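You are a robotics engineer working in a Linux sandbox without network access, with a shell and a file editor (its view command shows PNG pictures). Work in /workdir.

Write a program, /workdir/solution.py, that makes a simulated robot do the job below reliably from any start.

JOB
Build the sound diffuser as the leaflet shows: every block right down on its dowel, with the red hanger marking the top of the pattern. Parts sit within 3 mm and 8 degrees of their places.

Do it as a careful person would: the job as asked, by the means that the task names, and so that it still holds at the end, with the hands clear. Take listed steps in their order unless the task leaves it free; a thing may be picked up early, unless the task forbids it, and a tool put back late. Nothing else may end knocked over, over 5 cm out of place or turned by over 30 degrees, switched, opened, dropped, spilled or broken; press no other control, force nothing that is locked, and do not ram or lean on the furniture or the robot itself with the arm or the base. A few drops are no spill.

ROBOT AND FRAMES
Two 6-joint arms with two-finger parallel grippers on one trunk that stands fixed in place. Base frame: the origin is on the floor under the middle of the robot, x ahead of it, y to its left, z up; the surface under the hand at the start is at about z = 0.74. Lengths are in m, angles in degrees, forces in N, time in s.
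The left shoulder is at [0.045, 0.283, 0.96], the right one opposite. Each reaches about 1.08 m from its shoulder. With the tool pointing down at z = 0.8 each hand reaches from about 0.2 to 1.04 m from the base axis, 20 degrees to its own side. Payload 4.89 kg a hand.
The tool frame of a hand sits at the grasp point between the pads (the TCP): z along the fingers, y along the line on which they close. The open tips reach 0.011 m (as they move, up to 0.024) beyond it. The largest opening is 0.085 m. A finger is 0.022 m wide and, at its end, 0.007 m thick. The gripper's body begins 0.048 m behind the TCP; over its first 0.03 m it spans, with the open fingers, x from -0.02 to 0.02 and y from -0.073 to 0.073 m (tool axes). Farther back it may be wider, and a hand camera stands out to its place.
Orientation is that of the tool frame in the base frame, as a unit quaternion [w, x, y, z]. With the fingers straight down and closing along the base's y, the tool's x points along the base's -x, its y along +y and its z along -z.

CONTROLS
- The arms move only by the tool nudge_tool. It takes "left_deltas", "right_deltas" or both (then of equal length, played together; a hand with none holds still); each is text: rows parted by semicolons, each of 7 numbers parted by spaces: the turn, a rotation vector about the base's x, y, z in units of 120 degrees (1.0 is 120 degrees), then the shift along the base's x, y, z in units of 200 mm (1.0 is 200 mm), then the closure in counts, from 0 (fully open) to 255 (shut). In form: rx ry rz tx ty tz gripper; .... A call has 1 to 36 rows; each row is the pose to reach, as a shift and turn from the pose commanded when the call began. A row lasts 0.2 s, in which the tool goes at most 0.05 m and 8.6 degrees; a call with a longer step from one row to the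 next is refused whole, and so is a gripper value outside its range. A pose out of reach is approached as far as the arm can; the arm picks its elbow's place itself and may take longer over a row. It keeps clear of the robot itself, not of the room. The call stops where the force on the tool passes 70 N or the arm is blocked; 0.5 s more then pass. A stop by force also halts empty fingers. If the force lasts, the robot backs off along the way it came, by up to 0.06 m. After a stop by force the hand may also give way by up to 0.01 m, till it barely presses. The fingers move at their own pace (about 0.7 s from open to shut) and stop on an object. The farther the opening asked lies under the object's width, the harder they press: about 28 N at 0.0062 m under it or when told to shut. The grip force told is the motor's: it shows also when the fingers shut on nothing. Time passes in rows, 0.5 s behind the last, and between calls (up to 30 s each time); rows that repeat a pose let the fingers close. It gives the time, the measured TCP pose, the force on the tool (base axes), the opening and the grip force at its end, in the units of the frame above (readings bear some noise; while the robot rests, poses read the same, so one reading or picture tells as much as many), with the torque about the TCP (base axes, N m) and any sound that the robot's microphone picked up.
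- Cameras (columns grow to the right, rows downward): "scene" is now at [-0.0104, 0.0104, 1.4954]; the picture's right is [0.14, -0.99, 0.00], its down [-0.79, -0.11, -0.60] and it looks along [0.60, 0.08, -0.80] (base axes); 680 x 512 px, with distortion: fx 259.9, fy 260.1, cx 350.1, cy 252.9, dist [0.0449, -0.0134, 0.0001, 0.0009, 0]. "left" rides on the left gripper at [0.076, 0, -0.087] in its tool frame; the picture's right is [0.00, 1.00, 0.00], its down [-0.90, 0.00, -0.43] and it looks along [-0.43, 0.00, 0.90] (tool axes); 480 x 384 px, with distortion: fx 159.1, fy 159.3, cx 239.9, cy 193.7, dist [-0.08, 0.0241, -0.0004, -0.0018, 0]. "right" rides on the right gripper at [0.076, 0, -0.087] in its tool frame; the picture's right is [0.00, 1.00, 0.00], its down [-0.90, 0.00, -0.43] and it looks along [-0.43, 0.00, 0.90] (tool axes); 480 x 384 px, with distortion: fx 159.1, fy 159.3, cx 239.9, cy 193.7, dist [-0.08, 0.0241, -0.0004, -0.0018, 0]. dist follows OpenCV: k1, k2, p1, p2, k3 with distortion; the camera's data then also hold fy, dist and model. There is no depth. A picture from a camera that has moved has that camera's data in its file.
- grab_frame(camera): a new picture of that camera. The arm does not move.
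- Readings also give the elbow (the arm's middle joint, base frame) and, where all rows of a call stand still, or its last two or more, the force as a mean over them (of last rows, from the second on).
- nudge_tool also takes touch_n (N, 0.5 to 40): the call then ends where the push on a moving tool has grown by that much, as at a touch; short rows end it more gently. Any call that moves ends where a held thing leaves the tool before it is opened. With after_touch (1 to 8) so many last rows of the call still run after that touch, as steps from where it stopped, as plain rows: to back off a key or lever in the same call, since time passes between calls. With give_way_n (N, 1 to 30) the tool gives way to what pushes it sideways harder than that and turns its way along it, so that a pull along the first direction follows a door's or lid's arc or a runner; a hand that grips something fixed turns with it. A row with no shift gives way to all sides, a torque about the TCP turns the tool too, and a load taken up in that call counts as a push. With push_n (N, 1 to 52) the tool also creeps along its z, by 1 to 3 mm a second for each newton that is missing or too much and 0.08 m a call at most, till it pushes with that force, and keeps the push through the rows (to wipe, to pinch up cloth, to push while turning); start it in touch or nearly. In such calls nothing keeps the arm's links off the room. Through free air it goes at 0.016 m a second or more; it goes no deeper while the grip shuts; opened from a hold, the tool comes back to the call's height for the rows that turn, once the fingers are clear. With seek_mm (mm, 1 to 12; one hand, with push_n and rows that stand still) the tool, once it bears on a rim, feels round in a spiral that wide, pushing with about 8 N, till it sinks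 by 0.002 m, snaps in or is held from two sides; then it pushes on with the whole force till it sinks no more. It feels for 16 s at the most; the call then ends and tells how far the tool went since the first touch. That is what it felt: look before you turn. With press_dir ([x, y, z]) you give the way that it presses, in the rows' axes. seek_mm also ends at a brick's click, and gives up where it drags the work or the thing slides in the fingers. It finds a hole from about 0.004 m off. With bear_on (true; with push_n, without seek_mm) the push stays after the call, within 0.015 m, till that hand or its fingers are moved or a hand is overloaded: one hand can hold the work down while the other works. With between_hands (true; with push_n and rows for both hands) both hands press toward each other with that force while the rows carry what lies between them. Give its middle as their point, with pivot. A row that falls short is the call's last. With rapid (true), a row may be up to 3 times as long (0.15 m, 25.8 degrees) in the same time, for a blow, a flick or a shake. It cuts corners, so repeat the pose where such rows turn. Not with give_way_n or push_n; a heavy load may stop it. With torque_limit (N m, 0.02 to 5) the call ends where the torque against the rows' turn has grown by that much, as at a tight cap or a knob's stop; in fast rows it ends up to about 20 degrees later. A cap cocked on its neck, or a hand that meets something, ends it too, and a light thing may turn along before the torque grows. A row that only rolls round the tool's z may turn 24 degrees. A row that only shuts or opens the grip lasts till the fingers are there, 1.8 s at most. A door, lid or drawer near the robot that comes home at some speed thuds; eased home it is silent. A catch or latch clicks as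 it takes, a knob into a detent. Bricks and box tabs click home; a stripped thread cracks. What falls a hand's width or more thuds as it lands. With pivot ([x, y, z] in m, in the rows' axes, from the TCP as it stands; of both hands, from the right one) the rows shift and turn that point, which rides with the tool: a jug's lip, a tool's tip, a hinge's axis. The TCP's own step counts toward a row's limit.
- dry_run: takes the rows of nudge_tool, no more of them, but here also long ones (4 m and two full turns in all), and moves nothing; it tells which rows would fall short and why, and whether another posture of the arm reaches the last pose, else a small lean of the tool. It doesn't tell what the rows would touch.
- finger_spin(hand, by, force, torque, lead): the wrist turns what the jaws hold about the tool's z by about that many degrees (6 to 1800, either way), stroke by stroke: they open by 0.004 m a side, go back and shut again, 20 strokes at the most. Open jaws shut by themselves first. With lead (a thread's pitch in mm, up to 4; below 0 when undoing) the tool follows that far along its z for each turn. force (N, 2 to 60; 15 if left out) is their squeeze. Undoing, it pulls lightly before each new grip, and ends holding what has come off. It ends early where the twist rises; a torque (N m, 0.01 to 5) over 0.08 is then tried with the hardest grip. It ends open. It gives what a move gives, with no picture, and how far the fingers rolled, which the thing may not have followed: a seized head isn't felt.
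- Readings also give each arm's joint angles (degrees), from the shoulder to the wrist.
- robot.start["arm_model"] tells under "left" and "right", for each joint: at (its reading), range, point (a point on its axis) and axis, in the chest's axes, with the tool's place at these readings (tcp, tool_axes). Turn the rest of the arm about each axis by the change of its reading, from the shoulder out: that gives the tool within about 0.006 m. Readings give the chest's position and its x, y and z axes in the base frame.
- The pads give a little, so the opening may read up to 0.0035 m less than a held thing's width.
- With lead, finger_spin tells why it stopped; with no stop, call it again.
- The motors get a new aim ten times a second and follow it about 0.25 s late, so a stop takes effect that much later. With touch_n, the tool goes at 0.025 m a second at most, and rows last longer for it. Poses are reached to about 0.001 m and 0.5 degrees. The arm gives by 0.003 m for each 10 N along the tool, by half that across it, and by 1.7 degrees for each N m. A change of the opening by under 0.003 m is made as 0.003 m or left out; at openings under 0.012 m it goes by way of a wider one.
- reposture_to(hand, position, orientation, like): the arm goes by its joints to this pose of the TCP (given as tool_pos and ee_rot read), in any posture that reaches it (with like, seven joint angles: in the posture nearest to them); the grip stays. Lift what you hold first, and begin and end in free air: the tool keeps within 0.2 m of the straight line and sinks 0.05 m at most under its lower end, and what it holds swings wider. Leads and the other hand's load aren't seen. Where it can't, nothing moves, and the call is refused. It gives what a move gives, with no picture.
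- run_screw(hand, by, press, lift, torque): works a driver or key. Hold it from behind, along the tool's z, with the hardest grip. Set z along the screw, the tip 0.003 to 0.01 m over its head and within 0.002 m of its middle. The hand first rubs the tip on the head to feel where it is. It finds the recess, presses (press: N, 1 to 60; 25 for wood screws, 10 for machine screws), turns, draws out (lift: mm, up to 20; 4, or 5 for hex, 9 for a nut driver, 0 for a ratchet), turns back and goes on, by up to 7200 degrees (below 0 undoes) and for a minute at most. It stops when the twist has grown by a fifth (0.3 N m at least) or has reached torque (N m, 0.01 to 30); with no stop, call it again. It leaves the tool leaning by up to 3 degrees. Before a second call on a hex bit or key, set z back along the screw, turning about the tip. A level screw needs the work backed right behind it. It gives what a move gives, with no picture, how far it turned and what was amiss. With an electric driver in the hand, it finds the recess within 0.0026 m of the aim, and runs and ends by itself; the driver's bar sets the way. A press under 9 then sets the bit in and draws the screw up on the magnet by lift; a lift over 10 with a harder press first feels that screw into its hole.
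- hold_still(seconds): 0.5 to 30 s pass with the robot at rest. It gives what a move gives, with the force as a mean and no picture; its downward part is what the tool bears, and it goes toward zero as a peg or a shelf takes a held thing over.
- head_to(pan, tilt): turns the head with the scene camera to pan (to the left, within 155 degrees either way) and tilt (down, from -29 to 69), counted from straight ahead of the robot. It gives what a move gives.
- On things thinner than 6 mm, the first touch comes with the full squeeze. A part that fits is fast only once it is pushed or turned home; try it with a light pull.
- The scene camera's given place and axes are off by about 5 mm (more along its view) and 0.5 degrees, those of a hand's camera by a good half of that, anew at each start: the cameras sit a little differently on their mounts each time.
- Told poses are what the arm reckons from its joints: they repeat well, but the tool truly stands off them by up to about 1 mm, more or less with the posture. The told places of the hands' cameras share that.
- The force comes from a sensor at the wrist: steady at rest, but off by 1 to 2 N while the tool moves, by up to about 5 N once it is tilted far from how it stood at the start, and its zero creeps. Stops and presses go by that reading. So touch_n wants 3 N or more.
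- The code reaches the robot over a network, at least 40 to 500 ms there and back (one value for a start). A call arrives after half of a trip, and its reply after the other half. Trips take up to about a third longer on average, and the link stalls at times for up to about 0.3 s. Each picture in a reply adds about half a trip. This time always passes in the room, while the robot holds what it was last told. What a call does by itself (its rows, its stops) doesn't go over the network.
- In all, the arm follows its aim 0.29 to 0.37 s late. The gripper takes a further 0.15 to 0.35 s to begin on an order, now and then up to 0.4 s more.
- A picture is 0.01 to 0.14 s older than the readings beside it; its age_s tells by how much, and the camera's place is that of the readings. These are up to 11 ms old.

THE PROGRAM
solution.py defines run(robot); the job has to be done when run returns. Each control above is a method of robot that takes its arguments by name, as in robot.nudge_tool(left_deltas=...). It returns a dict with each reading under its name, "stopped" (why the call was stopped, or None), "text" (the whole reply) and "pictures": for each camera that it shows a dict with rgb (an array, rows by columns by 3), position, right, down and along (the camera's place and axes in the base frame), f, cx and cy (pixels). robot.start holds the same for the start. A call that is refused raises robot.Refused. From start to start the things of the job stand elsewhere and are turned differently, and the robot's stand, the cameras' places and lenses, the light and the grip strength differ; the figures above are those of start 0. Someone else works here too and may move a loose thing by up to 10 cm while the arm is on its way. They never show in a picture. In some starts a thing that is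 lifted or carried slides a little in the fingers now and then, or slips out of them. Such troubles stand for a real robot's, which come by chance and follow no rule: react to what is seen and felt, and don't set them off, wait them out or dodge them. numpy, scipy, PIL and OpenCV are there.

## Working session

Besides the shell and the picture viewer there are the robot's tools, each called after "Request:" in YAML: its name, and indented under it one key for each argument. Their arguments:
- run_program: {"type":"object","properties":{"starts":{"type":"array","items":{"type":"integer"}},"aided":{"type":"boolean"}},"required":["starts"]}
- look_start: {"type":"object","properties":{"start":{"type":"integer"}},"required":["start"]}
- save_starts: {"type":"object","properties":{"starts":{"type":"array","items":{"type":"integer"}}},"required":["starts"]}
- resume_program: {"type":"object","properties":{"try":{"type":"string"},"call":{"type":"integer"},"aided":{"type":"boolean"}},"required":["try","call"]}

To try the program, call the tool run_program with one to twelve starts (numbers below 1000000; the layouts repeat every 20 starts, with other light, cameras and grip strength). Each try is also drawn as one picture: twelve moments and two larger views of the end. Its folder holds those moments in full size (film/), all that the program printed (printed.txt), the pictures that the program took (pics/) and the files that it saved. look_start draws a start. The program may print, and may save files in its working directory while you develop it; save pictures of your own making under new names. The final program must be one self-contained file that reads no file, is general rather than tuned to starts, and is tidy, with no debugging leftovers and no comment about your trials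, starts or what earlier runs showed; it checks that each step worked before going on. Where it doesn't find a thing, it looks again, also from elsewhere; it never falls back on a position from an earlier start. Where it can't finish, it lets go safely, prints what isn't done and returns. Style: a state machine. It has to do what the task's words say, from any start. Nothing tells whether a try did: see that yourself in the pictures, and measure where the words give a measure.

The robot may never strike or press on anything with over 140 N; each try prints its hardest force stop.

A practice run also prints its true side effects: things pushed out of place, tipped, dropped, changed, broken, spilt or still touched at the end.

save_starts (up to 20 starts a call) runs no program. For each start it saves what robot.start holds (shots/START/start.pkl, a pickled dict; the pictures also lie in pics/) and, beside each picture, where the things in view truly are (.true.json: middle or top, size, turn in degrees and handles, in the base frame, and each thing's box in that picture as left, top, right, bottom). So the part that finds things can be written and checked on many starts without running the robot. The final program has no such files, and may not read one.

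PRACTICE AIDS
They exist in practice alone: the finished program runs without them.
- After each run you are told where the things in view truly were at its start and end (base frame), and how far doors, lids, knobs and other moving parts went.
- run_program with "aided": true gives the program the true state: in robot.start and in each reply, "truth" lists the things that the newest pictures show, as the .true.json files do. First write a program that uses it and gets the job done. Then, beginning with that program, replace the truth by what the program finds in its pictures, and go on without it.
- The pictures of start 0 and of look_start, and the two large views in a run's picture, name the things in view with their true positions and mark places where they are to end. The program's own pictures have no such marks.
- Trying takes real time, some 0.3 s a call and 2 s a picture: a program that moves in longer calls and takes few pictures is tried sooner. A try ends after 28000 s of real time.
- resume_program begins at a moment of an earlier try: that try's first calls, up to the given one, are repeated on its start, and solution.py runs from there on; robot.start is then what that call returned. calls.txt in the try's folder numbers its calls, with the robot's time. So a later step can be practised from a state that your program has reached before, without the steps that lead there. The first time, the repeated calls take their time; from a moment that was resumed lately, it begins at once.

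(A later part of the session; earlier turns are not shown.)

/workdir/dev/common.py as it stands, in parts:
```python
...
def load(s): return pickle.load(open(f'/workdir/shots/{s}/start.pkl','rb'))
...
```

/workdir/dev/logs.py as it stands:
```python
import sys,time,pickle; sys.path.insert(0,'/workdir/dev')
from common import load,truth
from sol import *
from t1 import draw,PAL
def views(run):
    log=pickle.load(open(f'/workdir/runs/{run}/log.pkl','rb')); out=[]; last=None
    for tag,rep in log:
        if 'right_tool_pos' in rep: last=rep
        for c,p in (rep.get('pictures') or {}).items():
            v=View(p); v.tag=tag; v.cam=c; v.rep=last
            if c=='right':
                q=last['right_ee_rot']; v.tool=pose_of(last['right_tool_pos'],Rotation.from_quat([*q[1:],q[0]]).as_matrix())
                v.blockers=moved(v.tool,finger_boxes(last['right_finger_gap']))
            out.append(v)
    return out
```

```bash
cd /workdir/dev; cat parts/4_arm* parts/5_planning*
```

```text
# ----------------------------------------------------------------------------------------- the arm

SHOULDER = np.array([0.06, -0.42, 0.96])  # where the first two axes of the right arm cross
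UPPER_ARM, FOREARM, WRIST_OFFSET, WRIST_LINK, HAND_LENGTH = 0.425, 0.392, 0.134, 0.100, 0.242
LIMB_RADIUS = 0.042
ROLL_LIMIT = 168 * DEG
FULL_GAP, EMPTY_GAP, SQUEEZE_GAP = 0.0853, 0.020, 0.015
LEFT_REST, RIGHT_REST = (0.30, 0.52, 1.12), (0.45, -0.30, 1.10)
ROW_SHIFT, ROW_TURN, MAX_ROWS = 0.04, 8 * DEG, 36


def finger_reach(gap):
    """How far the finger tips stand beyond the TCP; the fingers swing on links."""
    return np.sqrt(0.05715 ** 2 - (gap / 2 - 0.005) ** 2) - 0.0321


def finger_boxes(gap):
    """The fingers, their links and the palm, in the tool's frame."""
    inner, tip = gap / 2, finger_reach(gap)
    joint = pose_of((0, inner + 0.026, tip - 0.051), turn(np.arcsin((0.036 - inner) / 0.048) * X_AXIS))
    finger = [box_between((-0.011, inner, tip - 0.007), (0.011, inner + 0.007, tip)),
              box_between((-0.011, inner, tip - 0.042), (0.011, inner + 0.0135, tip - 0.007)),
              box_between((-0.016, inner, tip - 0.058), (0.016, inner + 0.028, tip - 0.042)),
              box_between((-0.020, 0.015, -0.095), (0.020, inner + 0.026, tip - 0.058)),
              box_between((-0.016, 0.030, -0.095), (0.016, 0.064, tip - 0.09)),
              *moved(joint, [box_between((-0.016, -0.007, -0.055), (0.016, 0.007, 0.007), 0.005)])]
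    palm = box_between((-0.02, -0.03, -0.1), (0.02, 0.03, -0.048))
    return [palm, *finger, *moved(spun(np.eye(4), np.pi), finger)]


def hand_boxes(gap):
    """The whole hand, with its camera, in the tool's frame."""
    return finger_boxes(gap) + [box_between((-0.055, -0.022, -0.125), (0.097, 0.022, -0.080)),
                                box_between((-0.041, -0.041, -0.305), (0.041, 0.041, -0.080), 0.02)]


def limb(start, end):
    """The arm's casing between two points that differ along one axis."""
    return box_between(np.subtract(start, LIMB_RADIUS), np.add(end, LIMB_RADIUS), LIMB_RADIUS)


def wrist_frame(point, along):
    """The frame at the wrist's centre: x along the wrist's link, y across the plane of the arm."""
    wrist = point - HAND_LENGTH * along
    pan = heading(wrist - SHOULDER) - np.arcsin(min(1.0, WRIST_OFFSET / np.hypot(*(wrist - SHOULDER)[:2])))
    across = np.array([-np.sin(pan), np.cos(pan), 0])
    normal = unit(along - (along @ across) * across)
    link = np.array([-normal[2] * across[1], normal[2] * across[0], normal[0] * across[1] - normal[1] * across[0]])
    return pose_of(wrist, np.column_stack([link, across, -normal]))


def tool_pose(point, along, roll):
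    """The tool's pose at a point, pointing along a direction, with the last joint at `roll`."""
    side = turn(roll * along) @ -wrist_frame(point, along)[:3, 0]
    return pose_of(point, np.column_stack([side, turn(90 * DEG * along) @ side, along]))


def roll_of(tool):
    link = wrist_frame(tool[:3, 3], tool[:3, 2])[:3, 0]
    return np.arctan2(link @ tool[:3, 1], -link @ tool[:3, 0])


def lean_of(tool):
    return np.arccos(np.clip(-tool[2, 2], -1, 1))


def arm_boxes(tool):
    """The wrist and the forearm with the tool at this pose; None if the arm can't take the pose."""
    wrist = wrist_frame(tool[:3, 3], tool[:3, 2])
    across = wrist[:3, 1]
    end = apply(wrist, (-WRIST_LINK, -WRIST_OFFSET, 0))
    span = np.linalg.norm(end - SHOULDER)
    if (not 0.2 < span < UPPER_ARM + FOREARM - 0.007 or abs(roll_of(tool)) > ROLL_LIMIT
            or abs(tool[:3, 2] @ across) > np.sin(60 * DEG)):
        return None
    bend = np.arccos((span ** 2 + FOREARM ** 2 - UPPER_ARM ** 2) / (2 * span * FOREARM))
    forward = turn(bend * across) @ (end - SHOULDER) / span
    forearm = pose_of(end, np.column_stack([forward, across, turn(-90 * DEG * across) @ forward]))
    casings = [limb((-WRIST_LINK - 0.02, 0, 0), (0, 0, 0)),
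               limb((-WRIST_LINK, -WRIST_OFFSET - 0.02, 0), (-WRIST_LINK, 0, 0))]
    return moved(wrist, casings) + moved(forearm, [limb((-FOREARM, 0, 0), (0, 0, 0))])


def glide(start, end, shift=ROW_SHIFT, turned=ROW_TURN):
    """Poses in even steps after `start` up to `end`, turning the way that the last joint allows."""
    first, last = (np.r_[pose[:3, 3], pose[:3, 2], roll_of(pose)] for pose in (start, end))
    count = max(1, int(np.ceil(max(distance(start, end) / shift, angle(start, end) / turned))))
    while True:
        poses = [tool_pose(row[:3], unit(row[3:6]), row[6]) for row in np.linspace(first, last, count + 1)]
        if max(map(angle, poses, poses[1:])) <= turned:
            return poses[1:]
        count += 1 + count // 8


def room_for(tools, parts, boxes):
    """The least clearance of the arm, with these parts on its tool, at any of the poses."""
    movers = []
    for tool in tools:
        arm = arm_boxes(tool)
        if arm is None:
            return -1.0
        movers += arm + moved(tool, parts)
    return clearance(movers, boxes)


class Slipped(Exception):
    """What the hand held has left the fingers."""


class Arm:
    """Sends the right arm along poses and keeps its latest readings."""

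    def __init__(self, robot):
        self.robot, self.reply = robot, robot.start
        self.asked_gap, self.loaded = self.gap, False

    @property
    def pose(self):
        w, x, y, z = self.reply["right_ee_rot"]
        return pose_of(self.reply["right_tool_pos"], Rotation.from_quat([x, y, z, w]).as_matrix())

    @property
    def gap(self):
        return self.reply["right_finger_gap"]

    def holds_flat(self):
        return abs(self.gap - BLOCK_SIDE) < 0.002

    @staticmethod
    def rows(start, poses, gap):
        closure = round(255 * max(0.0, 1 - gap / FULL_GAP))
        rows = [np.r_[turn_vector(pose[:3, :3] @ start[:3, :3].T) / (120 * DEG), (pose - start)[:3, 3] / 0.2]
                for pose in poses]
        return "; ".join(" ".join(f"{value:.5f}" for value in row) + f" {closure}" for row in rows)

    def follow(self, poses, **options):
        """Goes through the poses, a row for each. Tells whether it got through without a stop."""
        start = self.pose
        while poses:
            count = 1
            while count < min(len(poses), MAX_ROWS) and angle(start, poses[count]) < 160 * DEG:
                count += 1
            self.reply = self.robot.nudge_tool(right_deltas=self.rows(start, poses[:count], self.asked_gap),
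                                               **options)
            if self.loaded and self.gap < EMPTY_GAP:
                self.loaded = False
                raise Slipped
            if self.reply["stopped"]:
                return False
            start, poses = poses[count - 1], poses[count:]
        return True

    def go_by(self, corners, shift=ROW_SHIFT):
        """Goes from corner to corner, with a pause at each so that none is cut, and comes to rest."""
        poses = []
        for start, end in zip([self.pose, *corners], corners):
            if distance(start, end) > 0.0003 or angle(start, end) > 0.1 * DEG:
                poses += glide(start, end, shift) + [end]
        return self.follow(poses + corners[-1:]) and distance(self.pose, corners[-1]) < 0.005

    def lower_to(self, goal, levels=()):
        """Goes down to the goal until it touches, creeping past the heights at which it might."""
        z = self.pose[2, 3]
        poses = [at_height(goal, z)] * 2
        while z > goal[2, 3]:
            free = min([z - level - 0.003 for level in levels if z > level - 0.002], default=1.0)
            z = max(z - np.clip(free, 0.0017, 0.02), goal[2, 3])
            poses.append(at_height(goal, z))
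        return self.follow(poses, touch_n=5)

    def press(self, depth):
        """Creeps straight down by up to this depth, until it pushes firmly."""
        self.follow([shifted(self.pose, -way * UP) for way in np.arange(0.002, depth, 0.002)], touch_n=15)

    def seek(self, width_mm):
        """Feels round for a hole below the held block, and presses it in."""
        self.follow([self.pose] * 2, push_n=12, seek_mm=width_mm, press_dir=[0, 0, -1])

    def set_gap(self, gap):
        self.asked_gap, self.loaded = gap, False
        self.follow([self.pose])

    def squeeze(self):
        """Shuts the fingers, and tells whether there is something between them."""
        self.set_gap(SQUEEZE_GAP)
        self.loaded = self.gap > EMPTY_GAP
        return self.loaded

    def rest_left(self):
        """Draws the left hand back from the wall, then takes it up and aside. Tells whether it got there."""
        start = pose_of(self.reply["left_tool_pos"])
        corners = [start, shifted(start, (LEFT_REST - start[:3, 3]) * (0.6, 0, 0)), pose_of(LEFT_REST)]
        poses = [pose_of(point) for a, b in zip(corners, corners[1:])
                 for point in np.linspace(a[:3, 3], b[:3, 3], 2 + int(distance(a, b) / ROW_SHIFT))[1:]]
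        self.reply = self.robot.nudge_tool(left_deltas=self.rows(start, poses[:MAX_ROWS], FULL_GAP))
        return np.linalg.norm(np.subtract(self.reply["left_tool_pos"], LEFT_REST)) < 0.03


# ---------------------------------------------------------------------------------------- planning

TRANSIT_ROOM, CLOSE_ROOM, LEAST_ROOM = 0.013, 0.0025, 0.0005
CEILING_Z = TABLE_Z + FLOOR_Z + max(BLOCK_HEIGHT.values())  # no block stands higher
TOP_Z = 1.12
OPEN_GAPS, RELEASE_ROOM = (0.064, 0.055, 0.048), 0.011
BITE = 0.008  # from the finger tips to the middle of where they hold
SLIDE = 0.010  # how far a block may slide in the fingers before it is gripped anew
SEAT_LEAN, TABLE_LEAN = 31 * DEG, 61 * DEG

# A block, its pose in the tool's frame, the opening to take it with, and its cell (None: the table).
Job = namedtuple("Job", "block grip gap cell")


class World:
    """What the robot knows of the work place."""

    def __init__(self):
        self.table = self.walls = self.mat = self.leaflet = self.board = self.plan = None
        self.board_found = False
        self.loose = []
        self.held = None
        self.written_off = Counter()
        self.failed_poses = []

    def missing(self):
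        """How many blocks of each colour are not accounted for."""
        blocks = [*self.board.blocks(), *self.loose, *filter(None, [self.held])]
        return (Counter(dict.fromkeys(BLOCK_HEIGHT, GRID)) - Counter(block.colour for block in blocks)
                - self.written_off)

    def is_known(self):
        return self.board_found and not self.missing()

    def things(self):
        return [self.leaflet, *([self.board] if self.board_found else []), *self.loose]

    def strays(self):
        """The loose blocks that lie on the board or against it."""
        return [block for block in self.loose if clearance(block.boxes(), self.board.boxes()) < 0.002]

    def blocks_due(self):
        """The loose blocks of the colour that comes first in the leaflet's order."""
        colour = min((block.colour for block in self.loose), key=BLOCK_HEIGHT.get, default=None)
        return [block for block in self.loose if block.colour == colour]

    def failures_at(self, tool):
        """How often the hand has failed to get to about this pose, or to take a block there."""
        return sum(distance(tool, other) < 0.02 and angle(tool, other) < 10 * DEG for other in self.failed_poses)

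    def open_cells(self, colour):
        return [cell for cell in Board.cells() if self.plan[cell] == colour and cell not in self.board.filled]

    def ceiling(self):
        """The space that an unknown block may take up, on the table or on top of the board."""
        pile = max([DOWEL_Z] + [FLOOR_Z + BLOCK_HEIGHT[colour] for colour in self.board.filled.values()])
        over_board = [box_between((-0.11, -0.11, 0), (0.11, 0.11, pile + BLOCK_HEIGHT[colour]))
                      for colour in self.missing()]
        return self.table.slab(0, CEILING_Z - TABLE_Z) + moved(self.board.pose, over_board)

    def obstacles(self, without=None):
        left_hand = box_between(np.add(LEFT_REST, (-0.15, -0.08, -0.03)), np.add(LEFT_REST, (0.08, 0.2, 0.4)))
        boxes = [left_hand, self.walls.panel(self.leaflet), *grown(self.walls.boxes(), 0.005),
                 *grown(self.leaflet.boxes(), 0.002), *self.board.dowels(),
                 *boxes_of([self.table, self.board, *self.loose], without)]
        return boxes if self.is_known() else boxes + self.ceiling()

    def find_blocks(self, views, least_merit, random):
        """Adds the missing blocks that the views show. Returns spots where others may be.

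        Blocks that don't rest flat on the table are looked for only once few are missing.
        """
        few = self.missing().total() <= 3
        resting = resting_guesses(self.table, views, self.missing(), boxes_of(self.things()))
        self.loose += confirm_blocks(resting, views, self.missing(), boxes_of(self.things()),
                                     SURE_MERIT if few else FAIR_MERIT)
        if not few:
            return []
        guesses, clues = [block for block in resting if block not in self.loose], []
        known = boxes_of([self.walls, *self.things()]) + self.table.slab(-0.1, 0, -0.025)
        for colour in self.missing():
            alike = [block for block in self.loose + self.board.blocks() if block.colour == colour]
            traces = Traces(colour, views, known, boxes_of([self.walls, self.leaflet, *alike]))
            for spot in traces.spots(self.table, 2):
                clues.append(spot)
                guesses += traces.guesses(spot, random) if len(views) > 1 else []
        self.loose += confirm_blocks(guesses, views, self.missing(), boxes_of(self.things()), least_merit)
        return [spot for spot in clues if all(box_distance(box, spot) > 0.01 for box in boxes_of(self.loose))]


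def raised(tool, z):
    """The pose straight over this one at the height z, or as near to it as the arm reaches."""
    for height in np.arange(z, tool[2, 3], -0.01):
        if arm_boxes(at_height(tool, height)):
            return at_height(tool, height)
    return tool


def route(start, goal, parts, boxes):
    """The corners of the lowest clear way: up, across and down; None if there is none.

    To anything that the arm can't rise clear of, the way comes no closer than the arm is now.
    """
    if room_for([goal], parts, boxes) < TRANSIT_ROOM:
        return None
    top = [raised(start, TOP_Z)]
    if room_for(top, parts, boxes) < TRANSIT_ROOM:
        boxes = [Box(box.pose, box.half - max(TRANSIT_ROOM + 0.001 - room_for(top, parts, [box]), 0))
                 for box in boxes]
    inward = (start[:3, 3] + goal[:3, 3] + RIGHT_REST) / 3 * (1, 1, 0) + TABLE_Z * UP
    detours = [[], [tool_pose(inward, -UP, (roll_of(start) + roll_of(goal)) / 2)]]
    detours += [[shifted(pose, 0.12 * turn(bearing * DEG * UP)[:, 0])]
                for bearing in (180, 225, 135) for pose in (start, goal)]
    for detour in detours:
        for z in np.arange(min(start[2, 3], goal[2, 3]), TOP_Z, 0.02 if detour else 0.01):
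            corners = [raised(pose, z) for pose in (start, *detour, goal)] + [goal]
            if room_for(corners, parts, boxes) >= TRANSIT_ROOM and all(
                    room_for(glide(a, b, 0.015), parts, boxes) >= TRANSIT_ROOM for a, b in zip(corners, corners[1:])):
                return corners
    return None


def hover_over(tool, parts, boxes):
    """The lowest pose straight over this one from which the hand may travel; None if there is none."""
    for rise in np.arange(0.01, 0.25, 0.003):
        if room_for([shifted(tool, rise * UP)], parts, boxes) > TRANSIT_ROOM + 0.001:
            return shifted(tool, rise * UP)
    return None


def shaft_over(tool, rise):
    """Poses on the vertical way down to this one."""
    return [shifted(tool, height * UP) for height in np.linspace(0, rise, 2 + int(rise / 0.025))]


@lru_cache(maxsize=None)
def grips(colour, awkward):
    """The ways to hold a block, each as a cost and the block's pose in the tool's frame.

    The plain ways take it well in by two sides. The awkward ways also take it by two corners, by
    its two ends, or with the very tips of the fingers.
    """
    top = BLOCK_HEIGHT[colour] / 2
    depth = min(0.020, top + 0.0005)
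    ways = []
    for side, skew, tilt in itertools.product(range(0, 360, 90), (-30, -15, -7, 0, 7, 15, 30, 45),
                                              np.arange(-180, 180, 7.5) * DEG):
        rotation = turn((side + skew) * DEG * UP) @ turn((np.pi + tilt) * Y_AXIS)
        along, steep, flat = rotation[:, 2], abs(np.cos(tilt)), abs(np.sin(tilt))
        end = -np.sign(along[2]) * UP
        near_end = (top - depth + BITE * steep + 0.011 * flat) * end
        cost = 0.8 * abs(np.sin(2 * skew * DEG))
        ways += [(cost, near_end / 3, rotation)] if flat > 0.45 else []
        ways += [(cost, near_end, rotation)] if steep > 0.55 else []
        if abs(skew) < 10:
            surface = top * end * (steep > 0.2) - BLOCK_SIDE / 2 * unit(along * (1, 1, 0)) * (flat > 0.2)
            deep, shallow = (0.013, 0.007) if min(steep, flat) > 0.2 else (0.010, 0.002)
            ways += [(cost + 0.2, surface + deep * along, rotation),
                     (cost + 0.4, surface + shallow * along, rotation)]
    for yaw, side, back in itertools.product(range(0, 360, 15), (-90, 90), (0, 0.009, 0.017)):
        rotation = turn(yaw * DEG * UP) @ turn(side * DEG * X_AXIS)
        ways += [(0.3 + 15 * back, -back * rotation[:, 2], rotation)] if 2 * top < OPEN_GAPS[0] else []
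    return [(cost, invert(pose_of(bite - (finger_reach(BLOCK_SIDE) - BITE) * rotation[:, 2], rotation)))
            for cost, bite, rotation in ways if awkward or cost < 0.01]


def opening_for(block, grip, boxes):
    """The best opening with which the hand gets down to this grip, and the room that it then has."""
    tool = block.pose @ invert(grip)
    shaft = shaft_over(tool, max(CEILING_Z + 0.05 - tool[2, 3], 0.05))
    best = None, LEAST_ROOM
    if room_for(shaft, hand_boxes(BLOCK_SIDE), boxes) < LEAST_ROOM:
        return best
    for gap in OPEN_GAPS:
        room = min(room_for(shaft, hand_boxes(gap), boxes + block.boxes()), 0.01)
        if room > best[1]:
            best = gap, room
    return best


def is_handy(block, boxes):
    """Whether a grip is free that takes the block straight from above or, if it lies, stands it up."""
    lean = 0 if block.is_upright() else 45 * DEG
    return any(opening_for(block, grip, boxes)[1] > 2 * CLOSE_ROOM for _, grip in grips(block.colour, False)
               if abs(lean_of(block.pose @ invert(grip)) - lean) < DEG and abs(lean_of(grip) - lean) < DEG)


def placement(world, block, grip, goals, lean_limit, near):
    """The best pose of the tool that puts a block, held like this, at one of the goals; or None."""
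    width = 2 * np.abs(grip[1, :3]) @ block.half
    boxes, parts = world.obstacles(without=block), hand_boxes(width) + finger_boxes(width + RELEASE_ROOM)
    tools = [tool for tool in (goal @ invert(grip) for goal in goals) if lean_of(tool) < lean_limit]

    def cost(tool):
        return distance(tool, near) + 0.05 * abs(roll_of(tool) - roll_of(near)) + world.failures_at(tool)

    for tool in sorted(tools, key=cost):
        if (room_for(shaft_over(tool, CEILING_Z + 0.02 - TABLE_Z), parts, boxes) > 0.001
                and hover_over(tool, parts + [Box(grip, block.half)], boxes + world.ceiling()) is not None):
            return tool
    return None


def table_goals(world, block, upright, handy=True):
    """Poses for a block, standing or lying, at roomy spots of the table, away from blocks due before it."""
    things, obstacles = boxes_of([world.walls, *world.things()], block), world.obstacles(without=block)
    spots = world.table.spots(0.02, 0.045, [0])
    room = np.min([box_distance(box, spots + 0.015 * UP) for box in things], 0)
    merit = np.minimum(np.minimum(room, world.table.inset(spots) - 0.03), 0.12)
    merit -= 0.5 * np.maximum(np.linalg.norm((spots - SHOULDER)[:, :2], axis=1) - 0.78, 0)
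    merit -= 0.05 * np.linalg.norm(spots - block.pose[:3, 3], axis=1)
    for other in world.blocks_due():
        if other.half[2] < block.half[2]:
            merit[np.linalg.norm((spots - other.pose[:3, 3])[:, :2], axis=1) < 0.14] -= 0.5
    posture = pose_of(block.half[2] * UP) if upright else pose_of(block.half[0] * UP, turn(90 * DEG * Y_AXIS))
    goals, used = [], 0
    for _ in range(16):
        spot = spots[merit.argmax()]
        merit[np.linalg.norm(spots - spot, axis=1) < 0.05] = -1
        placed = [Block(block.colour, pose_of(spot, turn(yaw * DEG * UP)) @ posture)
                  for yaw in range(0, 90 if upright else 360, 30)]
        placed = [there for there in placed
                  if clearance(there.boxes(), things) > 0.012 and (not handy or is_handy(there, obstacles))]
        goals += [goal for there in placed for goal in quarter_turns(there.pose)]
        used += bool(placed)
        if used == 3:
            break
    return goals


def best_job(world, blocks, cell, goals_for, awkward=False):
    """The easiest way to take one of the blocks to one of its goals; None if there is no way."""
    lean_limit, options = SEAT_LEAN if cell else TABLE_LEAN, []
    for block in blocks:
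        goals = goals_for(block)
        verticals = np.array([goal[2, :3] for goal in goals]).reshape(-1, 3)
        for cost, grip in grips(block.colour, awkward):
            tool = block.pose @ invert(grip)
            goal_lean = np.arccos(np.clip(np.max(-verticals @ grip[2, :3], initial=-1), -1, 1))
            if lean_of(tool) < TABLE_LEAN and goal_lean < lean_limit and abs(tool[2, 1]) < 0.75:
                cost += np.hypot(lean_of(tool), goal_lean) + 0.02 * abs(roll_of(tool))
                cost += 0.15 * world.failures_at(tool)
                options.append((cost, block, grip, tool, goals))
    best, least = None, np.inf
    for cost, block, grip, tool, goals in sorted(options, key=lambda option: option[0]):
        if cost >= least:
            break
        gap, room = opening_for(block, grip, world.obstacles(without=block))
        cost += 25 * (0.01 - room) + 200 * max(CLOSE_ROOM - room, 0)
        if (room > (LEAST_ROOM if awkward else CLOSE_ROOM) and cost < least
                and placement(world, block, grip, goals, lean_limit, tool) is not None
                and hover_over(tool, hand_boxes(gap), world.obstacles() + world.ceiling()) is not None):
            best, least = Job(block, grip, gap, cell), cost
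    return best


def next_job(world):
    """Clears the board of strays; then seats a block that is due or, failing that, makes way for one."""
    strays, blocks = world.strays(), world.blocks_due()
    colour = blocks[0].colour
    hindrances = [other for other in world.loose if other not in blocks
                  and min(distance(other.pose, block.pose) for block in blocks) < 0.12]

    @lru_cache(maxsize=None)
    def stand(block):
        return table_goals(world, block, upright=True)

    @lru_cache(maxsize=None)
    def lay(block):
        return table_goals(world, block, upright=False)

    def seat(cell):
        return lambda block: quarter_turns(world.board.seat(cell, colour)) if block.is_upright() else []

    choices = [(strays, None, goals, awkward) for awkward in (False, True) for goals in (stand, lay)]
    choices += [(blocks, cell, seat(cell)) for cell in world.open_cells(colour)]
    choices += [(blocks, None, stand), (blocks, None, lay), (hindrances, None, stand),
                (blocks, None, stand, True), (blocks, None, lay, True)]
    return next(filter(None, (best_job(world, *choice) for choice in choices)), None)


def viewpoints(world, view, tool, points, normals, weights, near, random):
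    """Poses of the tool from which its camera shows most of the points well, best first.

    `view` was taken with the tool at `tool`; a point is shown in full from within `near`, face on.
    """
    def merit(pose, boxes):
        other = view.moved_by(pose @ invert(tool))
        sight, pixels = other.eye - points, other.project(points)
        quality = np.clip((sight * normals).sum(1) * near / (sight ** 2).sum(1), 0, 1)
        free = other.shows(pixels, 30) & (other.labels_at(pixels) != LABEL["unseen"])
        return (weights * quality)[free & ~hidden(other.eye, points, boxes)].sum() * (1 - 0.1 * lean_of(pose))

    poses = []
    for target in random.choice(points, 700, p=weights / weights.sum()):
        point = np.r_[target[:2] + random.normal(0, 0.13, 2), random.uniform(CEILING_Z + 0.04, 1.1)]
        pose = tool_pose(point, unit(np.r_[random.normal(0, 0.3, 2), -1]), random.uniform(-0.9, 0.9) * ROLL_LIMIT)
        if arm_boxes(pose):
            poses.append(pose)
    poses = sorted(poses, key=lambda pose: -merit(pose, []))[:80]
    return sorted(poses, key=lambda pose: -merit(pose, boxes_of(world.things())))
```

```bash
cd /workdir/dev; cat parts/6_machine*
```

```text
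# ------------------------------------------------------------------------------- the state machine

class State(Enum):
    FIND_SCENE = auto()
    CALIBRATE = auto()
    SURVEY = auto()
    READ_LEAFLET = auto()
    CHOOSE = auto()
    APPROACH = auto()
    GRASP = auto()
    CARRY = auto()
    INSERT = auto()
    SET_DOWN = auto()
    RELEASE = auto()
    RECOVER = auto()
    INSPECT = auto()
    FINISH = auto()
    DONE = auto()


class Stuck(Exception):
    """The job can't be carried on."""


class Builder:
    """Has a method for each state, which does that step, checks it and returns the next state."""

    def __init__(self, robot):
        self.robot, self.arm, self.world = robot, Arm(robot), World()
        self.mount = np.eye(4)
        self.random = np.random.default_rng(0)
        self.attempts = Counter()
        self.view = self.view_tool = None
        self.job = self.grip = None
        self.failed_inserts = 0
        self.last_seen = None
        self.needs_inspection = False
        self.trouble = None

    def run(self):
        state = State.FIND_SCENE
        while state is not State.DONE:
            try:
                state = getattr(self, state.name.lower())()
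            except Slipped:
                state = State.RECOVER
            except Exception as trouble:  # whatever ends the job, the hand has to let go safely
                self.trouble = self.trouble or trouble
                state = State.DONE if state is State.FINISH else State.FINISH
        self.report()

    def report(self):
        board = self.world.board
        if self.trouble:
            print(f"Stopped: {self.trouble}.")
        undone = [cell for cell in Board.cells() if not board or cell not in board.filled]
        if undone:
            print(f"Not done: no block is right down on the dowels (row, column) {undone}.")
        else:
            print("Done: all blocks are on their dowels.")

    def count(self, what, limit):
        """Counts an attempt at something, and gives up after too many."""
        self.attempts[what] += 1
        if self.attempts[what] > limit:
            raise Stuck(f"could not {what}")

    # ------------------------------------------------------------------------------------ moving

    def parts(self):
        """The hand and what it holds, with room for that to slide, in the tool's frame."""
        if self.world.held:
            load = [Box(shifted(self.grip, slide * UP), self.world.held.half) for slide in (0, SLIDE)]
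            return hand_boxes(self.arm.gap) + load
        return hand_boxes(max(self.arm.gap, self.arm.asked_gap))

    def obstacles(self):
        """What to keep clear of on the way; an empty hand stays over wherever a block may be put."""
        return self.world.obstacles() + ([] if self.world.held else self.world.ceiling())

    def travel(self, goal):
        """Goes to the goal by a clear way. Tells whether it got there."""
        corners = None if goal is None else route(self.arm.pose, goal, self.parts(), self.obstacles())
        return bool(corners) and self.arm.go_by(corners, 0.025 if self.world.held else ROW_SHIFT)

    def hover(self, tool):
        """Goes to the lowest free pose straight over this one. Tells whether it got there."""
        there = self.travel(hover_over(tool, self.parts(), self.obstacles()))
        if not there:
            self.world.failed_poses.append(tool)
        return there

    def target(self):
        """The pose of the tool, nearest to its present one, at which the held block is seated."""
        seats = quarter_turns(self.world.board.seat(self.job.cell, self.world.held.colour))
        return min((seat @ invert(self.grip) for seat in seats), key=lambda tool: angle(tool, self.arm.pose))

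    # ----------------------------------------------------------------------------------- looking

    def picture(self):
        """A labelled view from the hand's camera."""
        view = View(self.robot.grab_frame(camera="right")["pictures"]["right"], self.mount)
        view.blockers = moved(self.arm.pose, finger_boxes(self.arm.gap))
        load = moved(self.arm.pose, [Box(self.grip, self.world.held.half)]) if self.world.held else []
        grey = view.mat_colour(self.world.mat, boxes_of(self.world.things()) + load)
        if grey is None:
            grey = self.view.grey if self.view else np.median(view.rgb, (0, 1))
        view.label(grey)
        self.view, self.view_tool = view, self.arm.pose
        return view

    def look(self, focus=None):
        """Takes a picture, forgets things that aren't where they were, and refits those near the focus."""
        view, world = self.picture(), self.world
        if world.held:
            self.check_grip(view)
            view.blockers += world.held.boxes()
            view.labels[np.isfinite(view.ranges(world.held.boxes()))] = LABEL["unseen"]
        for block in list(world.loose):
            boxes = boxes_of(world.things(), block)
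            if focus is not None and distance(block.pose, focus) < 0.13:
                trial = copy(block)
                if block_merit(trial, [view], boxes, spread_of(block, 0.002, 3 * DEG)) > 0.5:
                    block.pose = trial.pose
                    if shows_hole(block, view, boxes):
                        block.turn_over()
            match, count = colour_match(block, [view], boxes)
            if count >= 12 and match < 0.3:
                world.loose.remove(block)
        if world.board_found:
            match, count = colour_match(world.board, [view], boxes_of(world.loose + world.board.blocks()))
            world.board_found = count < 50 or match > 0.25
        return view

    def look_for(self, points, normals, weights, near):
        """Goes to where the camera shows the points best, and looks; None if it can't get there."""
        poses = viewpoints(self.world, self.view, self.view_tool, points, normals, weights, near, self.random)
        for pose in poses[:40]:
            if self.travel(pose):
                return self.look()
        return None

    def look_at(self, spot, bearing):
        """Looks at the surroundings of a spot from close by, from about this side."""
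        points = spot + lattice(*[np.linspace(-0.07, 0.07, 5)] * 2, [0, 0.03])
        side = unit(UP + 0.7 * turn(bearing * UP)[:, 0])
        return self.look_for(points, side, np.ones(len(points)), 0.22)

    def fit_board(self, views):
        """Refits the board to views from close by. Tells whether it is about where it was."""
        world = self.world
        board = refit_board(world.board, views, boxes_of(world.loose))
        world.board, world.board_found = board or world.board, bool(board)
        return world.board_found

    def check_grip(self, view):
        """Fits how the block sits in the fingers: as before, slid up or down, or swivelled."""
        block, boxes = self.world.held, boxes_of(self.world.things())
        expected, across = self.arm.pose @ self.grip, np.abs(self.grip[1, :3]) > 0.99
        options = [(0, 0.0004, 0.15 * DEG, 0), (0, 0.006, 8 * DEG, 0.28)]
        options += [(slide, 0.001, 0.3 * DEG, 0.1) for slide in np.arange(-0.018, 0.0121, 0.002)]
        best = 0.1, expected
        for slide, shift, turned, handicap in options:
            block.pose = shifted(expected, slide * UP)
            spread = np.r_[np.where(across, 0.0005, shift), np.where(across | ~across.any(), turned, 0.15 * DEG)]
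            support, _ = fit_pose(block, [view], boxes, spread, search=turned > DEG)
            merit = support ** 2 - handicap - 14 * distance(block.pose, expected)
            if merit > best[0]:
                best = merit, block.pose
        block.pose = best[1]
        self.note_grip(block)

    def note_grip(self, block):
        grip = invert(self.arm.pose) @ block.pose
        self.grip = between_pads(grip) if self.arm.holds_flat() else grip
        block.pose = self.arm.pose @ self.grip

    def seat_error(self):
        """Looks how far the held block is from its seat; infinite if the board isn't there."""
        if not self.fit_board([self.look()]):
            return np.full(3, np.inf)
        return np.maximum((self.arm.pose - self.target())[:3, 3], (-np.inf, -np.inf, 0))

    def check_seat(self, cell, views):
        """Counts the block of this cell as loose again if it isn't right on its dowel."""
        block = off_seat(self.world.board, cell, views, boxes_of(self.world.loose))
        if block:
            print(f"The {block.colour} block on dowel {cell} doesn't sit right.")
            del self.world.board.filled[cell]
            self.world.loose.append(block)

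    # ------------------------------------------------------------------------------------ states

    def find_scene(self):
        """Takes the hands out of the head camera's way and finds the table, the board and the leaflet."""
        world, arm = self.world, self.arm
        self.count("find the table, the board and the leaflet", 6)
        aside = tool_pose(np.array(RIGHT_REST), -UP, 0)
        if not (arm.rest_left() and arm.go_by([at_height(arm.pose, max(arm.pose[2, 3], aside[2, 3])), aside])):
            return State.FIND_SCENE
        view = View(self.robot.grab_frame(camera="scene")["pictures"]["scene"])
        found = find_table(view)
        if found:
            world.table, world.mat = found
            world.walls = Walls(world.table)
            world.board, world.leaflet = find_board(world.table, [view]), find_leaflet(world.table, view)
            world.board_found = bool(world.board and world.leaflet)
            if world.board_found:
                return State.CALIBRATE
        self.robot.head_to(pan=self.random.uniform(-25, 25), tilt=self.random.uniform(35, 60))
        return State.FIND_SCENE

    def calibrate(self):
        """Looks at the board from several sides to learn how the hand's camera truly sits."""
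        world, views = self.world, []
        self.count("calibrate the hand's camera on the board", 4)
        for roll, height in ((0, 0.17), (-100, 0.05), (0, 0.05), (100, 0.05)):
            point = np.r_[world.board.pose[:2, 3], CEILING_Z + height]
            for retreat in (0, 0.05, 0.1):
                if self.travel(tool_pose(point + retreat * unit(SHOULDER - point), -UP, roll * DEG)):
                    views.append(self.picture())
                    break
        board = find_board(world.table, views) if len(views) > 2 else None
        mount, support = fit_mount(board, views, self.mount) if board else (None, 0)
        if support < 0.7:
            return State.FIND_SCENE
        self.mount, world.board = mount, board
        fit_pose(world.leaflet, views, [], [0.012, 0.012, 0.012, DEG, DEG, 1.5 * DEG])
        fit_pose(world.walls, views, world.leaflet.boxes(), resting_spread(world.walls, 0.008, 0.5 * DEG, 1e-5))
        return State.SURVEY

    def survey(self):
        """Looks wherever there is a clue or most is still unseen, until everything is found."""
        world, views = self.world, []
        self.count("keep track of the parts", 60)
        points = world.table.spots(0.03, 0.045, [0.04])
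        weights = 1.0 * (box_distance(world.leaflet.boxes()[0], points) > 0.02)
        clue, self.last_seen = self.last_seen, None
        anchor = world.board.pose[:3, 3] if clue is None else clue
        clue = clue if world.board_found else anchor
        for number in range(16):
            if clue is None or number % 5 > 2:
                view = self.look_for(points, UP, weights, 0.45)
            else:
                view = self.look_at(clue, np.pi + 2.2 * number)
            if view is None:
                continue
            views = [*views[-3:], view]
            weights = weights * np.where(view.sees(points, boxes_of(world.things())), 0.1, 1)
            if not world.board_found:
                board = find_board(world.table, views, world.board, boxes_of(world.things()))
                world.board, world.board_found = board or world.board, bool(board)
            if world.board_found:
                clues = world.find_blocks(views, SURE_MERIT if number < 4 else FAIR_MERIT, self.random)
                clue = min(clues, key=lambda spot: np.linalg.norm(spot - anchor), default=None)
            if world.is_known():
                break
        if not world.board_found:
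            raise Stuck("could not find the board")
        world.written_off += world.missing()
        return State.CARRY if world.held else State.CHOOSE if world.plan else State.READ_LEAFLET

    def read_leaflet(self):
        """Reads from the leaflet's plan which colour goes on which dowel."""
        world = self.world
        self.count("read the leaflet", 8)
        points = plan_points(world.leaflet, lattice(*[(-0.015, 0.015)] * 2))[:, :, 4].reshape(-1, 3)
        view = self.look_for(points, world.leaflet.pose[:3, 2], np.ones(len(points)), 0.2)
        if view:
            fit_pose(world.leaflet, [view], boxes_of(world.loose), [0.004, 0.004, 0.004, *[0.5 * DEG] * 3])
            world.plan = read_plan(world.leaflet, view, boxes_of(world.loose))
        return State.CHOOSE if world.plan else State.READ_LEAFLET

    def choose(self):
        """Plans the next move of a block, keeping to the leaflet's order of colours."""
        world = self.world
        if self.trouble:
            return State.FINISH
        if not world.is_known():
            return State.SURVEY
        for block in world.strays():
            for cell in world.open_cells(block.colour):
                if is_seated(world.board, cell, block):
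                    world.board.filled[cell] = block.colour
                    world.loose.remove(block)
        if self.needs_inspection and not world.strays():
            return State.INSPECT
        if not world.loose:
            return State.FINISH
        colour = world.blocks_due()[0].colour
        self.count(f"set the {colour} blocks", 40)
        self.job = next_job(world)
        if self.job:
            return State.APPROACH
        self.count(f"get a grip on a {colour} block", 4)
        strays = world.strays()
        world.loose = [block for block in world.loose if block.colour != colour and block not in strays]
        return State.SURVEY

    def approach(self):
        """Goes over the block, and looks whether it is still there and can be taken as planned."""
        world, (block, grip, gap, _) = self.world, self.job
        self.arm.asked_gap, expected = gap, block.pose
        if not self.hover(block.pose @ invert(grip)):
            return State.CHOOSE
        view = self.look(focus=block.pose)
        boxes = boxes_of(world.things(), block)
        if block in world.loose and block_merit(copy(block), [view], boxes, spread_of(block, 0.001, DEG)) < 0.35:
            world.loose.remove(block)
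        if not world.is_known() or distance(block.pose, expected) > 0.01 or angle(block.pose, expected) > 15 * DEG:
            return State.CHOOSE
        gap, _ = opening_for(block, grip, world.obstacles(without=block))
        if gap is None or hover_over(block.pose @ invert(grip), hand_boxes(gap), self.obstacles()) is None:
            return State.CHOOSE
        self.arm.asked_gap = gap
        return State.GRASP

    def grasp(self):
        """Goes down round the block, shuts the fingers on it and fits how it sits in them."""
        world, arm, block = self.world, self.arm, self.job.block
        tool, opening = block.pose @ invert(self.job.grip), arm.asked_gap
        world.loose.remove(block)
        if arm.lower_to(tool) and arm.squeeze():
            view = self.picture()
            self.note_grip(block)
            spread = spread_of(block, 0.002, (1 if arm.holds_flat() else 8) * DEG)
            if block_merit(block, [view], boxes_of(world.things()), spread) > 0.25:
                world.held, self.failed_inserts = block, 0
                self.note_grip(block)
                return State.CARRY
        arm.set_gap(opening)
        world.failed_poses.append(tool)
        self.last_seen = block.pose[:3, 3]
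        return State.SURVEY

    def carry(self):
        """Takes the block over its dowel, and looks there at the board and at the block."""
        world, cell, block = self.world, self.job.cell, self.world.held
        if not world.is_known():
            return State.SURVEY
        well_held = self.arm.holds_flat() and distance(self.grip, self.job.grip) < SLIDE
        if cell is None or not well_held or self.failed_inserts > 2:
            return State.SET_DOWN
        self.count(f"set a block on dowel {cell}", 20)
        seats = quarter_turns(world.board.seat(cell, block.colour))
        tool = placement(world, block, self.grip, seats, SEAT_LEAN, self.arm.pose)
        if tool is None:
            return State.SET_DOWN
        if self.hover(tool) and self.fit_board([self.look()]):
            if world.is_known() and distance(self.target(), tool) < 0.005:
                return State.INSERT
        return State.CARRY

    def insert(self):
        """Lowers the block between its neighbours onto the dowel, until it is right down."""
        arm, cell, tool = self.arm, self.job.cell, self.target()
        ledges = [0, DOWEL_Z - FLOOR_Z]
        ledges += [BLOCK_HEIGHT[colour] for other, colour in self.world.board.filled.items()
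                   if np.abs(np.subtract(other, cell)).max() == 1]
        arm.lower_to(tool, tool[2, 3] + np.array(ledges))
        height = arm.pose[2, 3] - tool[2, 3]
        if height < 0.02:
            arm.press(height + 0.01)
        error = self.seat_error()
        if error[2] > SEAT_OFFSET and np.hypot(*error[:2]) < 0.0025:
            arm.seek(3)
            error = self.seat_error()
        if np.linalg.norm(error) < SEAT_OFFSET:
            return State.RELEASE
        self.failed_inserts += 1
        if self.failed_inserts == 2:
            self.world.board_found = False
        return State.CARRY

    def set_down(self):
        """Puts the block on a free spot of the table, standing if it can."""
        world, arm, block = self.world, self.arm, self.world.held
        self.count("set a block down", 60)
        self.job = self.job._replace(cell=None)
        for handy, upright in itertools.product((True, False), repeat=2):
            goals = table_goals(world, block, upright, handy)
            tool = placement(world, block, self.grip, goals, TABLE_LEAN, arm.pose)
            if tool is not None:
                break
        else:
            raise Stuck("found no place to set a block down")
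        goal = tool @ self.grip
        if not self.hover(tool):
            return State.CARRY
        self.look()
        tool = goal @ invert(self.grip)
        if not world.is_known() or angle(tool, arm.pose) > 5 * DEG:
            return State.CARRY
        arm.lower_to(shifted(tool, -0.008 * UP), [tool[2, 3]])
        if arm.pose[2, 3] > tool[2, 3] + 0.012:
            self.last_seen = goal[:3, 3]
            return State.SURVEY
        block.pose = goal
        return State.RELEASE

    def release(self):
        """Lets go, rises and looks whether the block has stayed where it was put."""
        world, cell, block = self.world, self.job.cell, self.world.held
        self.arm.set_gap(self.arm.gap + RELEASE_ROOM)
        world.held = None
        if cell:
            world.board.filled[cell] = block.colour
        else:
            world.loose.append(block)
        self.hover(self.arm.pose)
        view = self.look(focus=None if cell else block.pose)
        if cell and self.fit_board([view]):
            self.check_seat(cell, [view])
        self.needs_inspection |= not world.loose
        return State.CHOOSE

    def recover(self):
        """Notes that the block has slipped out: it has to be found, and may have hit others."""
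        print(f"The {self.world.held.colour} block has slipped out of the fingers.")
        self.world.held, self.needs_inspection = None, True
        self.last_seen = np.r_[self.arm.pose[:2, 3], TABLE_Z + 0.03]
        self.arm.set_gap(OPEN_GAPS[0])
        return State.SURVEY

    def inspect(self):
        """Looks at the board from three sides, whether each block on it sits right."""
        world = self.world
        self.count("keep the blocks on the board in place", 25)
        middle = world.board.pose[:3, 3] + DOWEL_Z * UP
        views = [view for view in (self.look_at(middle, side * DEG) for side in (140, 260, 20)) if view]
        if world.is_known() and self.fit_board(views):
            for cell in list(world.board.filled):
                self.check_seat(cell, views)
            self.needs_inspection = False
            world.written_off.clear()
        return State.CHOOSE

    def finish(self):
        """Puts down anything that is still held, and takes the hand clear."""
        world, arm = self.world, self.arm
        self.attempts["finish"] += 1
        if world.held and self.attempts["finish"] == 1:
            return State.SET_DOWN
        if world.held:
            arm.lower_to(at_height(arm.pose, TABLE_Z))
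        if arm.loaded:
            arm.set_gap(arm.gap + RELEASE_ROOM)
            world.held = None
        if not (world.board and world.leaflet and self.travel(tool_pose(np.array(RIGHT_REST), -UP, 0))):
            arm.go_by([raised(arm.pose, RIGHT_REST[2])])
        return State.DONE


def run(robot):
    Builder(robot).run()
```

```bash
cd /workdir/dev; cat rec.py ed.py t38.py t22.py story.py; ls ../runs | tail -30
```

```text
# ---- development only: records replies and states
import pickle, time, traceback, io, contextlib
class _Rec:
    def __init__(s, robot):
        s._r = robot; s.Refused = robot.Refused; s.start = robot.start; s.log = []
        s._keep('start', {}, robot.start)
    def _keep(s, name, kw, rep):
        r = {k: v for k, v in rep.items() if k not in ('pictures', 'text')}
        r['pictures'] = {c: {**p, 'rgb': cv2.imencode('.png', p['rgb'])[1]} for c, p in (rep.get('pictures') or {}).items()}
        s.log.append(('call', name, kw, r))
    def __getattr__(s, name):
        def f(**kw):
            rep = getattr(s._r, name)(**kw); s._keep(name, kw, rep); return rep
        return f
def _snap(b):
    w = b.world
    return dict(board=w.board and (w.board.pose.copy(), dict(w.board.filled), w.board_found), loose=[(x.colour, x.pose.copy()) for x in w.loose],
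                held=w.held and w.held.colour, grip=b.grip, tool=b.arm.pose, cell=b.job and b.job.cell, mount=b.mount, clock=b.arm.reply['clock'],
                table=w.table and (w.table.pose, w.table.half), walls=w.walls and w.walls.pose, leaflet=w.leaflet and w.leaflet.pose, mat=w.mat, plan=w.plan,
                job=b.job and (b.job.block.colour, b.job.block.pose, b.job.grip, b.job.gap), grey=b.view and b.view.grey)
_hook = lambda b: None
def run(robot):
    rec = _Rec(robot); b = Builder(rec); t0 = time.time(); tb = []
    _hook(b)
    def wrap(st):
        f = getattr(b, st.name.lower())
        def g():
            c = time.process_time(); r = 'ERROR'
            try:
                r = f(); return r
            except Slipped: r = State.RECOVER; raise
            except Exception: tb.append(traceback.format_exc()[-700:]); raise
            finally: rec.log.append(('state', st.name, getattr(r, 'name', r), dict(_snap(b), cpu=time.process_time() - c, rt=time.time() - t0)))
        setattr(b, st.name.lower(), g)
    for st in State:
        if st is not State.DONE: wrap(st)
    out = io.StringIO()
    try:
        with contextlib.redirect_stdout(out): b.run()
    finally:
        open('out.txt', 'w').write(out.getvalue() + '\n'.join(tb)); pickle.dump(rec.log, open('log.pkl', 'wb'))
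    print(out.getvalue().splitlines()[-1][-200:], [t[-250:] for t in tb[:1]], 'real %.0fs' % (time.time() - t0), 'calls', sum(x[0] == 'call' for x in rec.log))
def sub(part,*pairs):
    import glob
    p=glob.glob(f'/workdir/dev/parts/{part}*.py')[0]; s=open(p).read()
    for a,b in zip(pairs[::2],pairs[1::2]):
        if isinstance(a,tuple):
            i=s.index(a[0]); j=s.index(a[1],i+1); s=s[:i]+b+s[j:]
        else:
            assert s.count(a)==1,(s.count(a),a); s=s.replace(a,b)
    open(p,'w').write(s)
from rl import *
import sol
run=sys.argv[1]; p=np.array(eval(sys.argv[2])); calls,states=loadlog(run)
i=[k for k,s in enumerate(states) if s[1]=='SURVEY'][0]; w,d=world_at(states,states[i-1][0]); w.loose=[]; views=[]; rng=np.random.default_rng(0)
d=states[i][3]; orig=sol.confirm_blocks
def spy(guesses,views,wanted,boxes,least,*a):
    for g in guesses:
        if g.colour==sys.argv[3] and np.linalg.norm(g.pose[:2,3]-p)<.04:
            b=copy(g); ov=overlap(b,boxes); s,c=fit_pose(b,views,boxes,spread_of(b,.003,6*DEG)); print('    ',g.pose[:3,3].round(3),'>',b.pose[:3,3].round(3),'z%.2f ov %.3f sup %.2f n %d col %.2f'%(b.pose[2,2],ov,s,c,colour_match(b,views,boxes)[0]),[round(float(v.sees(apply(b.pose,b.body),boxes).mean()),2) for v in views])
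    return orig(guesses,views,wanted,boxes,least,*a)
sol.confirm_blocks=spy; k=0
for n in range(states[i-1][0]+1,states[i][0]+1):
    if calls[n][0]!='grab_frame': continue
    v=lview(calls,n,w,d); views=[*views[-3:],v]; print(n); cl=w.find_blocks(views,.6 if k<4 else .4,rng); k+=1; print('  ',dict(w.missing()),np.round(cl,2))
# plays the planner on from logged states, and from random postures of one block
from rl import *
def play(w,n=8,quiet=False):
    col=w.blocks_due()[0].colour; out=[]; t0=time.time()
    for it in range(n):
        if not w.loose or w.blocks_due()[0].colour!=col: return True,out,time.time()-t0
        j=next_job(w)
        if not j: return False,out+['NOJOB'],time.time()-t0
        t=j.block.pose@invert(j.grip); w.loose.remove(j.block); w.held=j.block
        if j.cell: w.board.filled[j.cell]=col; out.append('seat')
        else:
            for handy,up in itertools.product((True,False),repeat=2):
                p=placement(w,j.block,j.grip,table_goals(w,j.block,up,handy),TABLE_LEAN,t)
                if p is not None: break
            j.block.pose=p@j.grip; w.loose.append(j.block); out.append('%s%s%s l%.0f/%.0f'%(j.block.colour[:2],'^' if up else '-',j.block.pose[:2,3].round(2),lean_of(t)/DEG,lean_of(p)/DEG))
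        w.held=None
    return False,out,time.time()-t0
if __name__=='__main__':
  for run,n in (('011_start8',144),('011_start8',167),('011_start15',127),('011_start16',127),('011_start16',184),('011_start19',179)):
    calls,states=loadlog(run); w,d=world_at(states,n); print(run,n,*play(w))
# compact story of a run: jobs, with the block's posture before and after
import sys,pickle,numpy as np
np.set_printoptions(suppress=True,linewidth=200)
log=pickle.load(open(f'/workdir/runs/{sys.argv[1]}/log.pkl','rb')); a=int(sys.argv[2]) if len(sys.argv)>2 else 0; b=int(sys.argv[3]) if len(sys.argv)>3 else 10**9
n=-1; pend=[]; line=''; prev=[]; truth=[]
def desc(c,p):
    t=min(truth,key=lambda t:np.linalg.norm(t['centre']-p[:3,3])) if truth else None
    return '%s(%.3f %.3f %.3f z%.2f%s)'%(c[:2],*p[:3,3],p[2,2],' e%.0f t%s'%(np.linalg.norm(t['centre']-p[:3,3])*1e3,t.get('tilt')) if t else '')
for e in log:
    if e[0]=='call':
        n+=1; _,name,kw,r=e
        if r.get('truth') and r['pictures']: truth=r['truth']
        if name=='grab_frame': pend.append('P')
        elif name=='nudge_tool': pend.append(('S' if 'seek_mm' in kw else 'T' if 'touch_n' in kw else '')+('!' if r['stopped'] else ''))
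    else:
        _,s,nx,d=e; p=''.join(pend); pend=[]
        if s=='CHOOSE':
            if a<=n<=b and line: print(line)
            line='%d '%n
            if nx=='APPROACH':
                c,pose,g,gap=d['job']; t=pose@np.linalg.inv(g); line+=desc(c,pose)+'>%s l%.0f '%(d['cell'] or 'T',np.degrees(np.arccos(np.clip(-t[2,2],-1,1))))
        else:
            line+={'APPROACH':'A','GRASP':'G','CARRY':'C','INSERT':'I','RELEASE':'R','SET_DOWN':'D','RECOVER':'DROP'}.get(s,s)+(':'+p if p not in('P','TP','') else '')+' '
            if s=='SURVEY' and n>30: line+=' '.join(desc(c,q) for c,q in d['loose'] if not any(np.allclose(q,o) for o in prev))+' '
        prev=[q for c,q in d['loose']]
print(line)
011_start17
011_start18
011_start19
011_start8
012_start23
012_start24
012_start26
012_start27
012_start28
012_start29
013_start30
013_start31
013_start32
013_start33
013_start34
013_start35
013_start48
014_start35
015_start40
015_start41
015_start42
015_start43
015_start44
015_start45
015_start46
015_start47
015_start49
015_start50
015_start51
015_start68
```

```bash
cd /workdir/dev; cat rl.py; ls ../runs/015_start45 | head; python3 - <<'E'
import json,glob
from collections import Counter
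c=Counter()
for f in glob.glob('/workdir/shots/*/pics/*scene*.true.json'):
    d=json.load(open(f))
    d=d if isinstance(d,list) else d.get('things',d)
    for t in d:
        c[(t.get('name','')[:20],str(t.get('tilt')))]+=1
print(c)
E
```

```text
from logs import *
np.set_printoptions(suppress=True,linewidth=200)
def loadlog(run):
    log=pickle.load(open(f'/workdir/runs/{run}/log.pkl','rb')); calls=[]; states=[]
    for e in log:
        if e[0]=='call': calls.append(e[1:])
        else: states.append((len(calls)-1,)+e[1:])
    return calls,states
def dec(r):
    r=dict(r); r['pictures']={c:{**p,'rgb':cv2.imdecode(p['rgb'],1)} for c,p in r['pictures'].items()}; return r
def tpose(r):
    q=r['right_ee_rot']; return pose_of(r['right_tool_pos'],Rotation.from_quat([*q[1:],q[0]]).as_matrix())
class End(BaseException): pass
class Replay:
    class Refused(Exception): pass
    def __init__(s,calls,stop=10**9): s.calls=calls; s.n=0; s.start=dec(calls[0][2]); s.stop=stop
    def __getattr__(s,name):
        def f(**kw):
            s.n+=1
            if s.n>=min(len(s.calls),s.stop+1): raise End()
            if s.calls[s.n][0]!=name: print('diverged at',s.n,name,s.calls[s.n][0]); raise End()
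            return dec(s.calls[s.n][2])
        return f
def view_at(calls,n,mount):
    r=[c[2] for c in calls[:n] if 'right_tool_pos' in c[2]][-1]; v=View(dec(calls[n][2])['pictures']['right'],mount); v.tool=tpose(r); v.gap=r['right_finger_gap']
    v.blockers=moved(v.tool,finger_boxes(v.gap)); return v
def world_at(states,n):
    d=[s for s in states if s[0]<=n][-1][3]; w=World(); w.table=Table(*d['table']); w.walls=Walls(w.table); w.walls.pose=d.get('walls',w.walls.pose); w.leaflet=Leaflet(d['leaflet']); w.mat=d['mat']; w.plan=d['plan']
    w.board=Board(d['board'][0],d['board'][1]); w.board_found=d['board'][2]; w.loose=[Block(*x) for x in d['loose']]
    if d['held']: w.held=Block(d['held'],d['tool']@d['grip'])
    return w,d
def lview(calls,n,w,d):
    v=view_at(calls,n,d['mount']); g=v.mat_colour(w.mat,boxes_of(w.things())); v.label(d['grey'] if g is None else g); return v
calls.txt
film
film.png
log.pkl
out.txt
pics
printed.txt
solution.py
Counter({('diffuser block', '0'): 300, ('diffuser board', '0'): 20})
```

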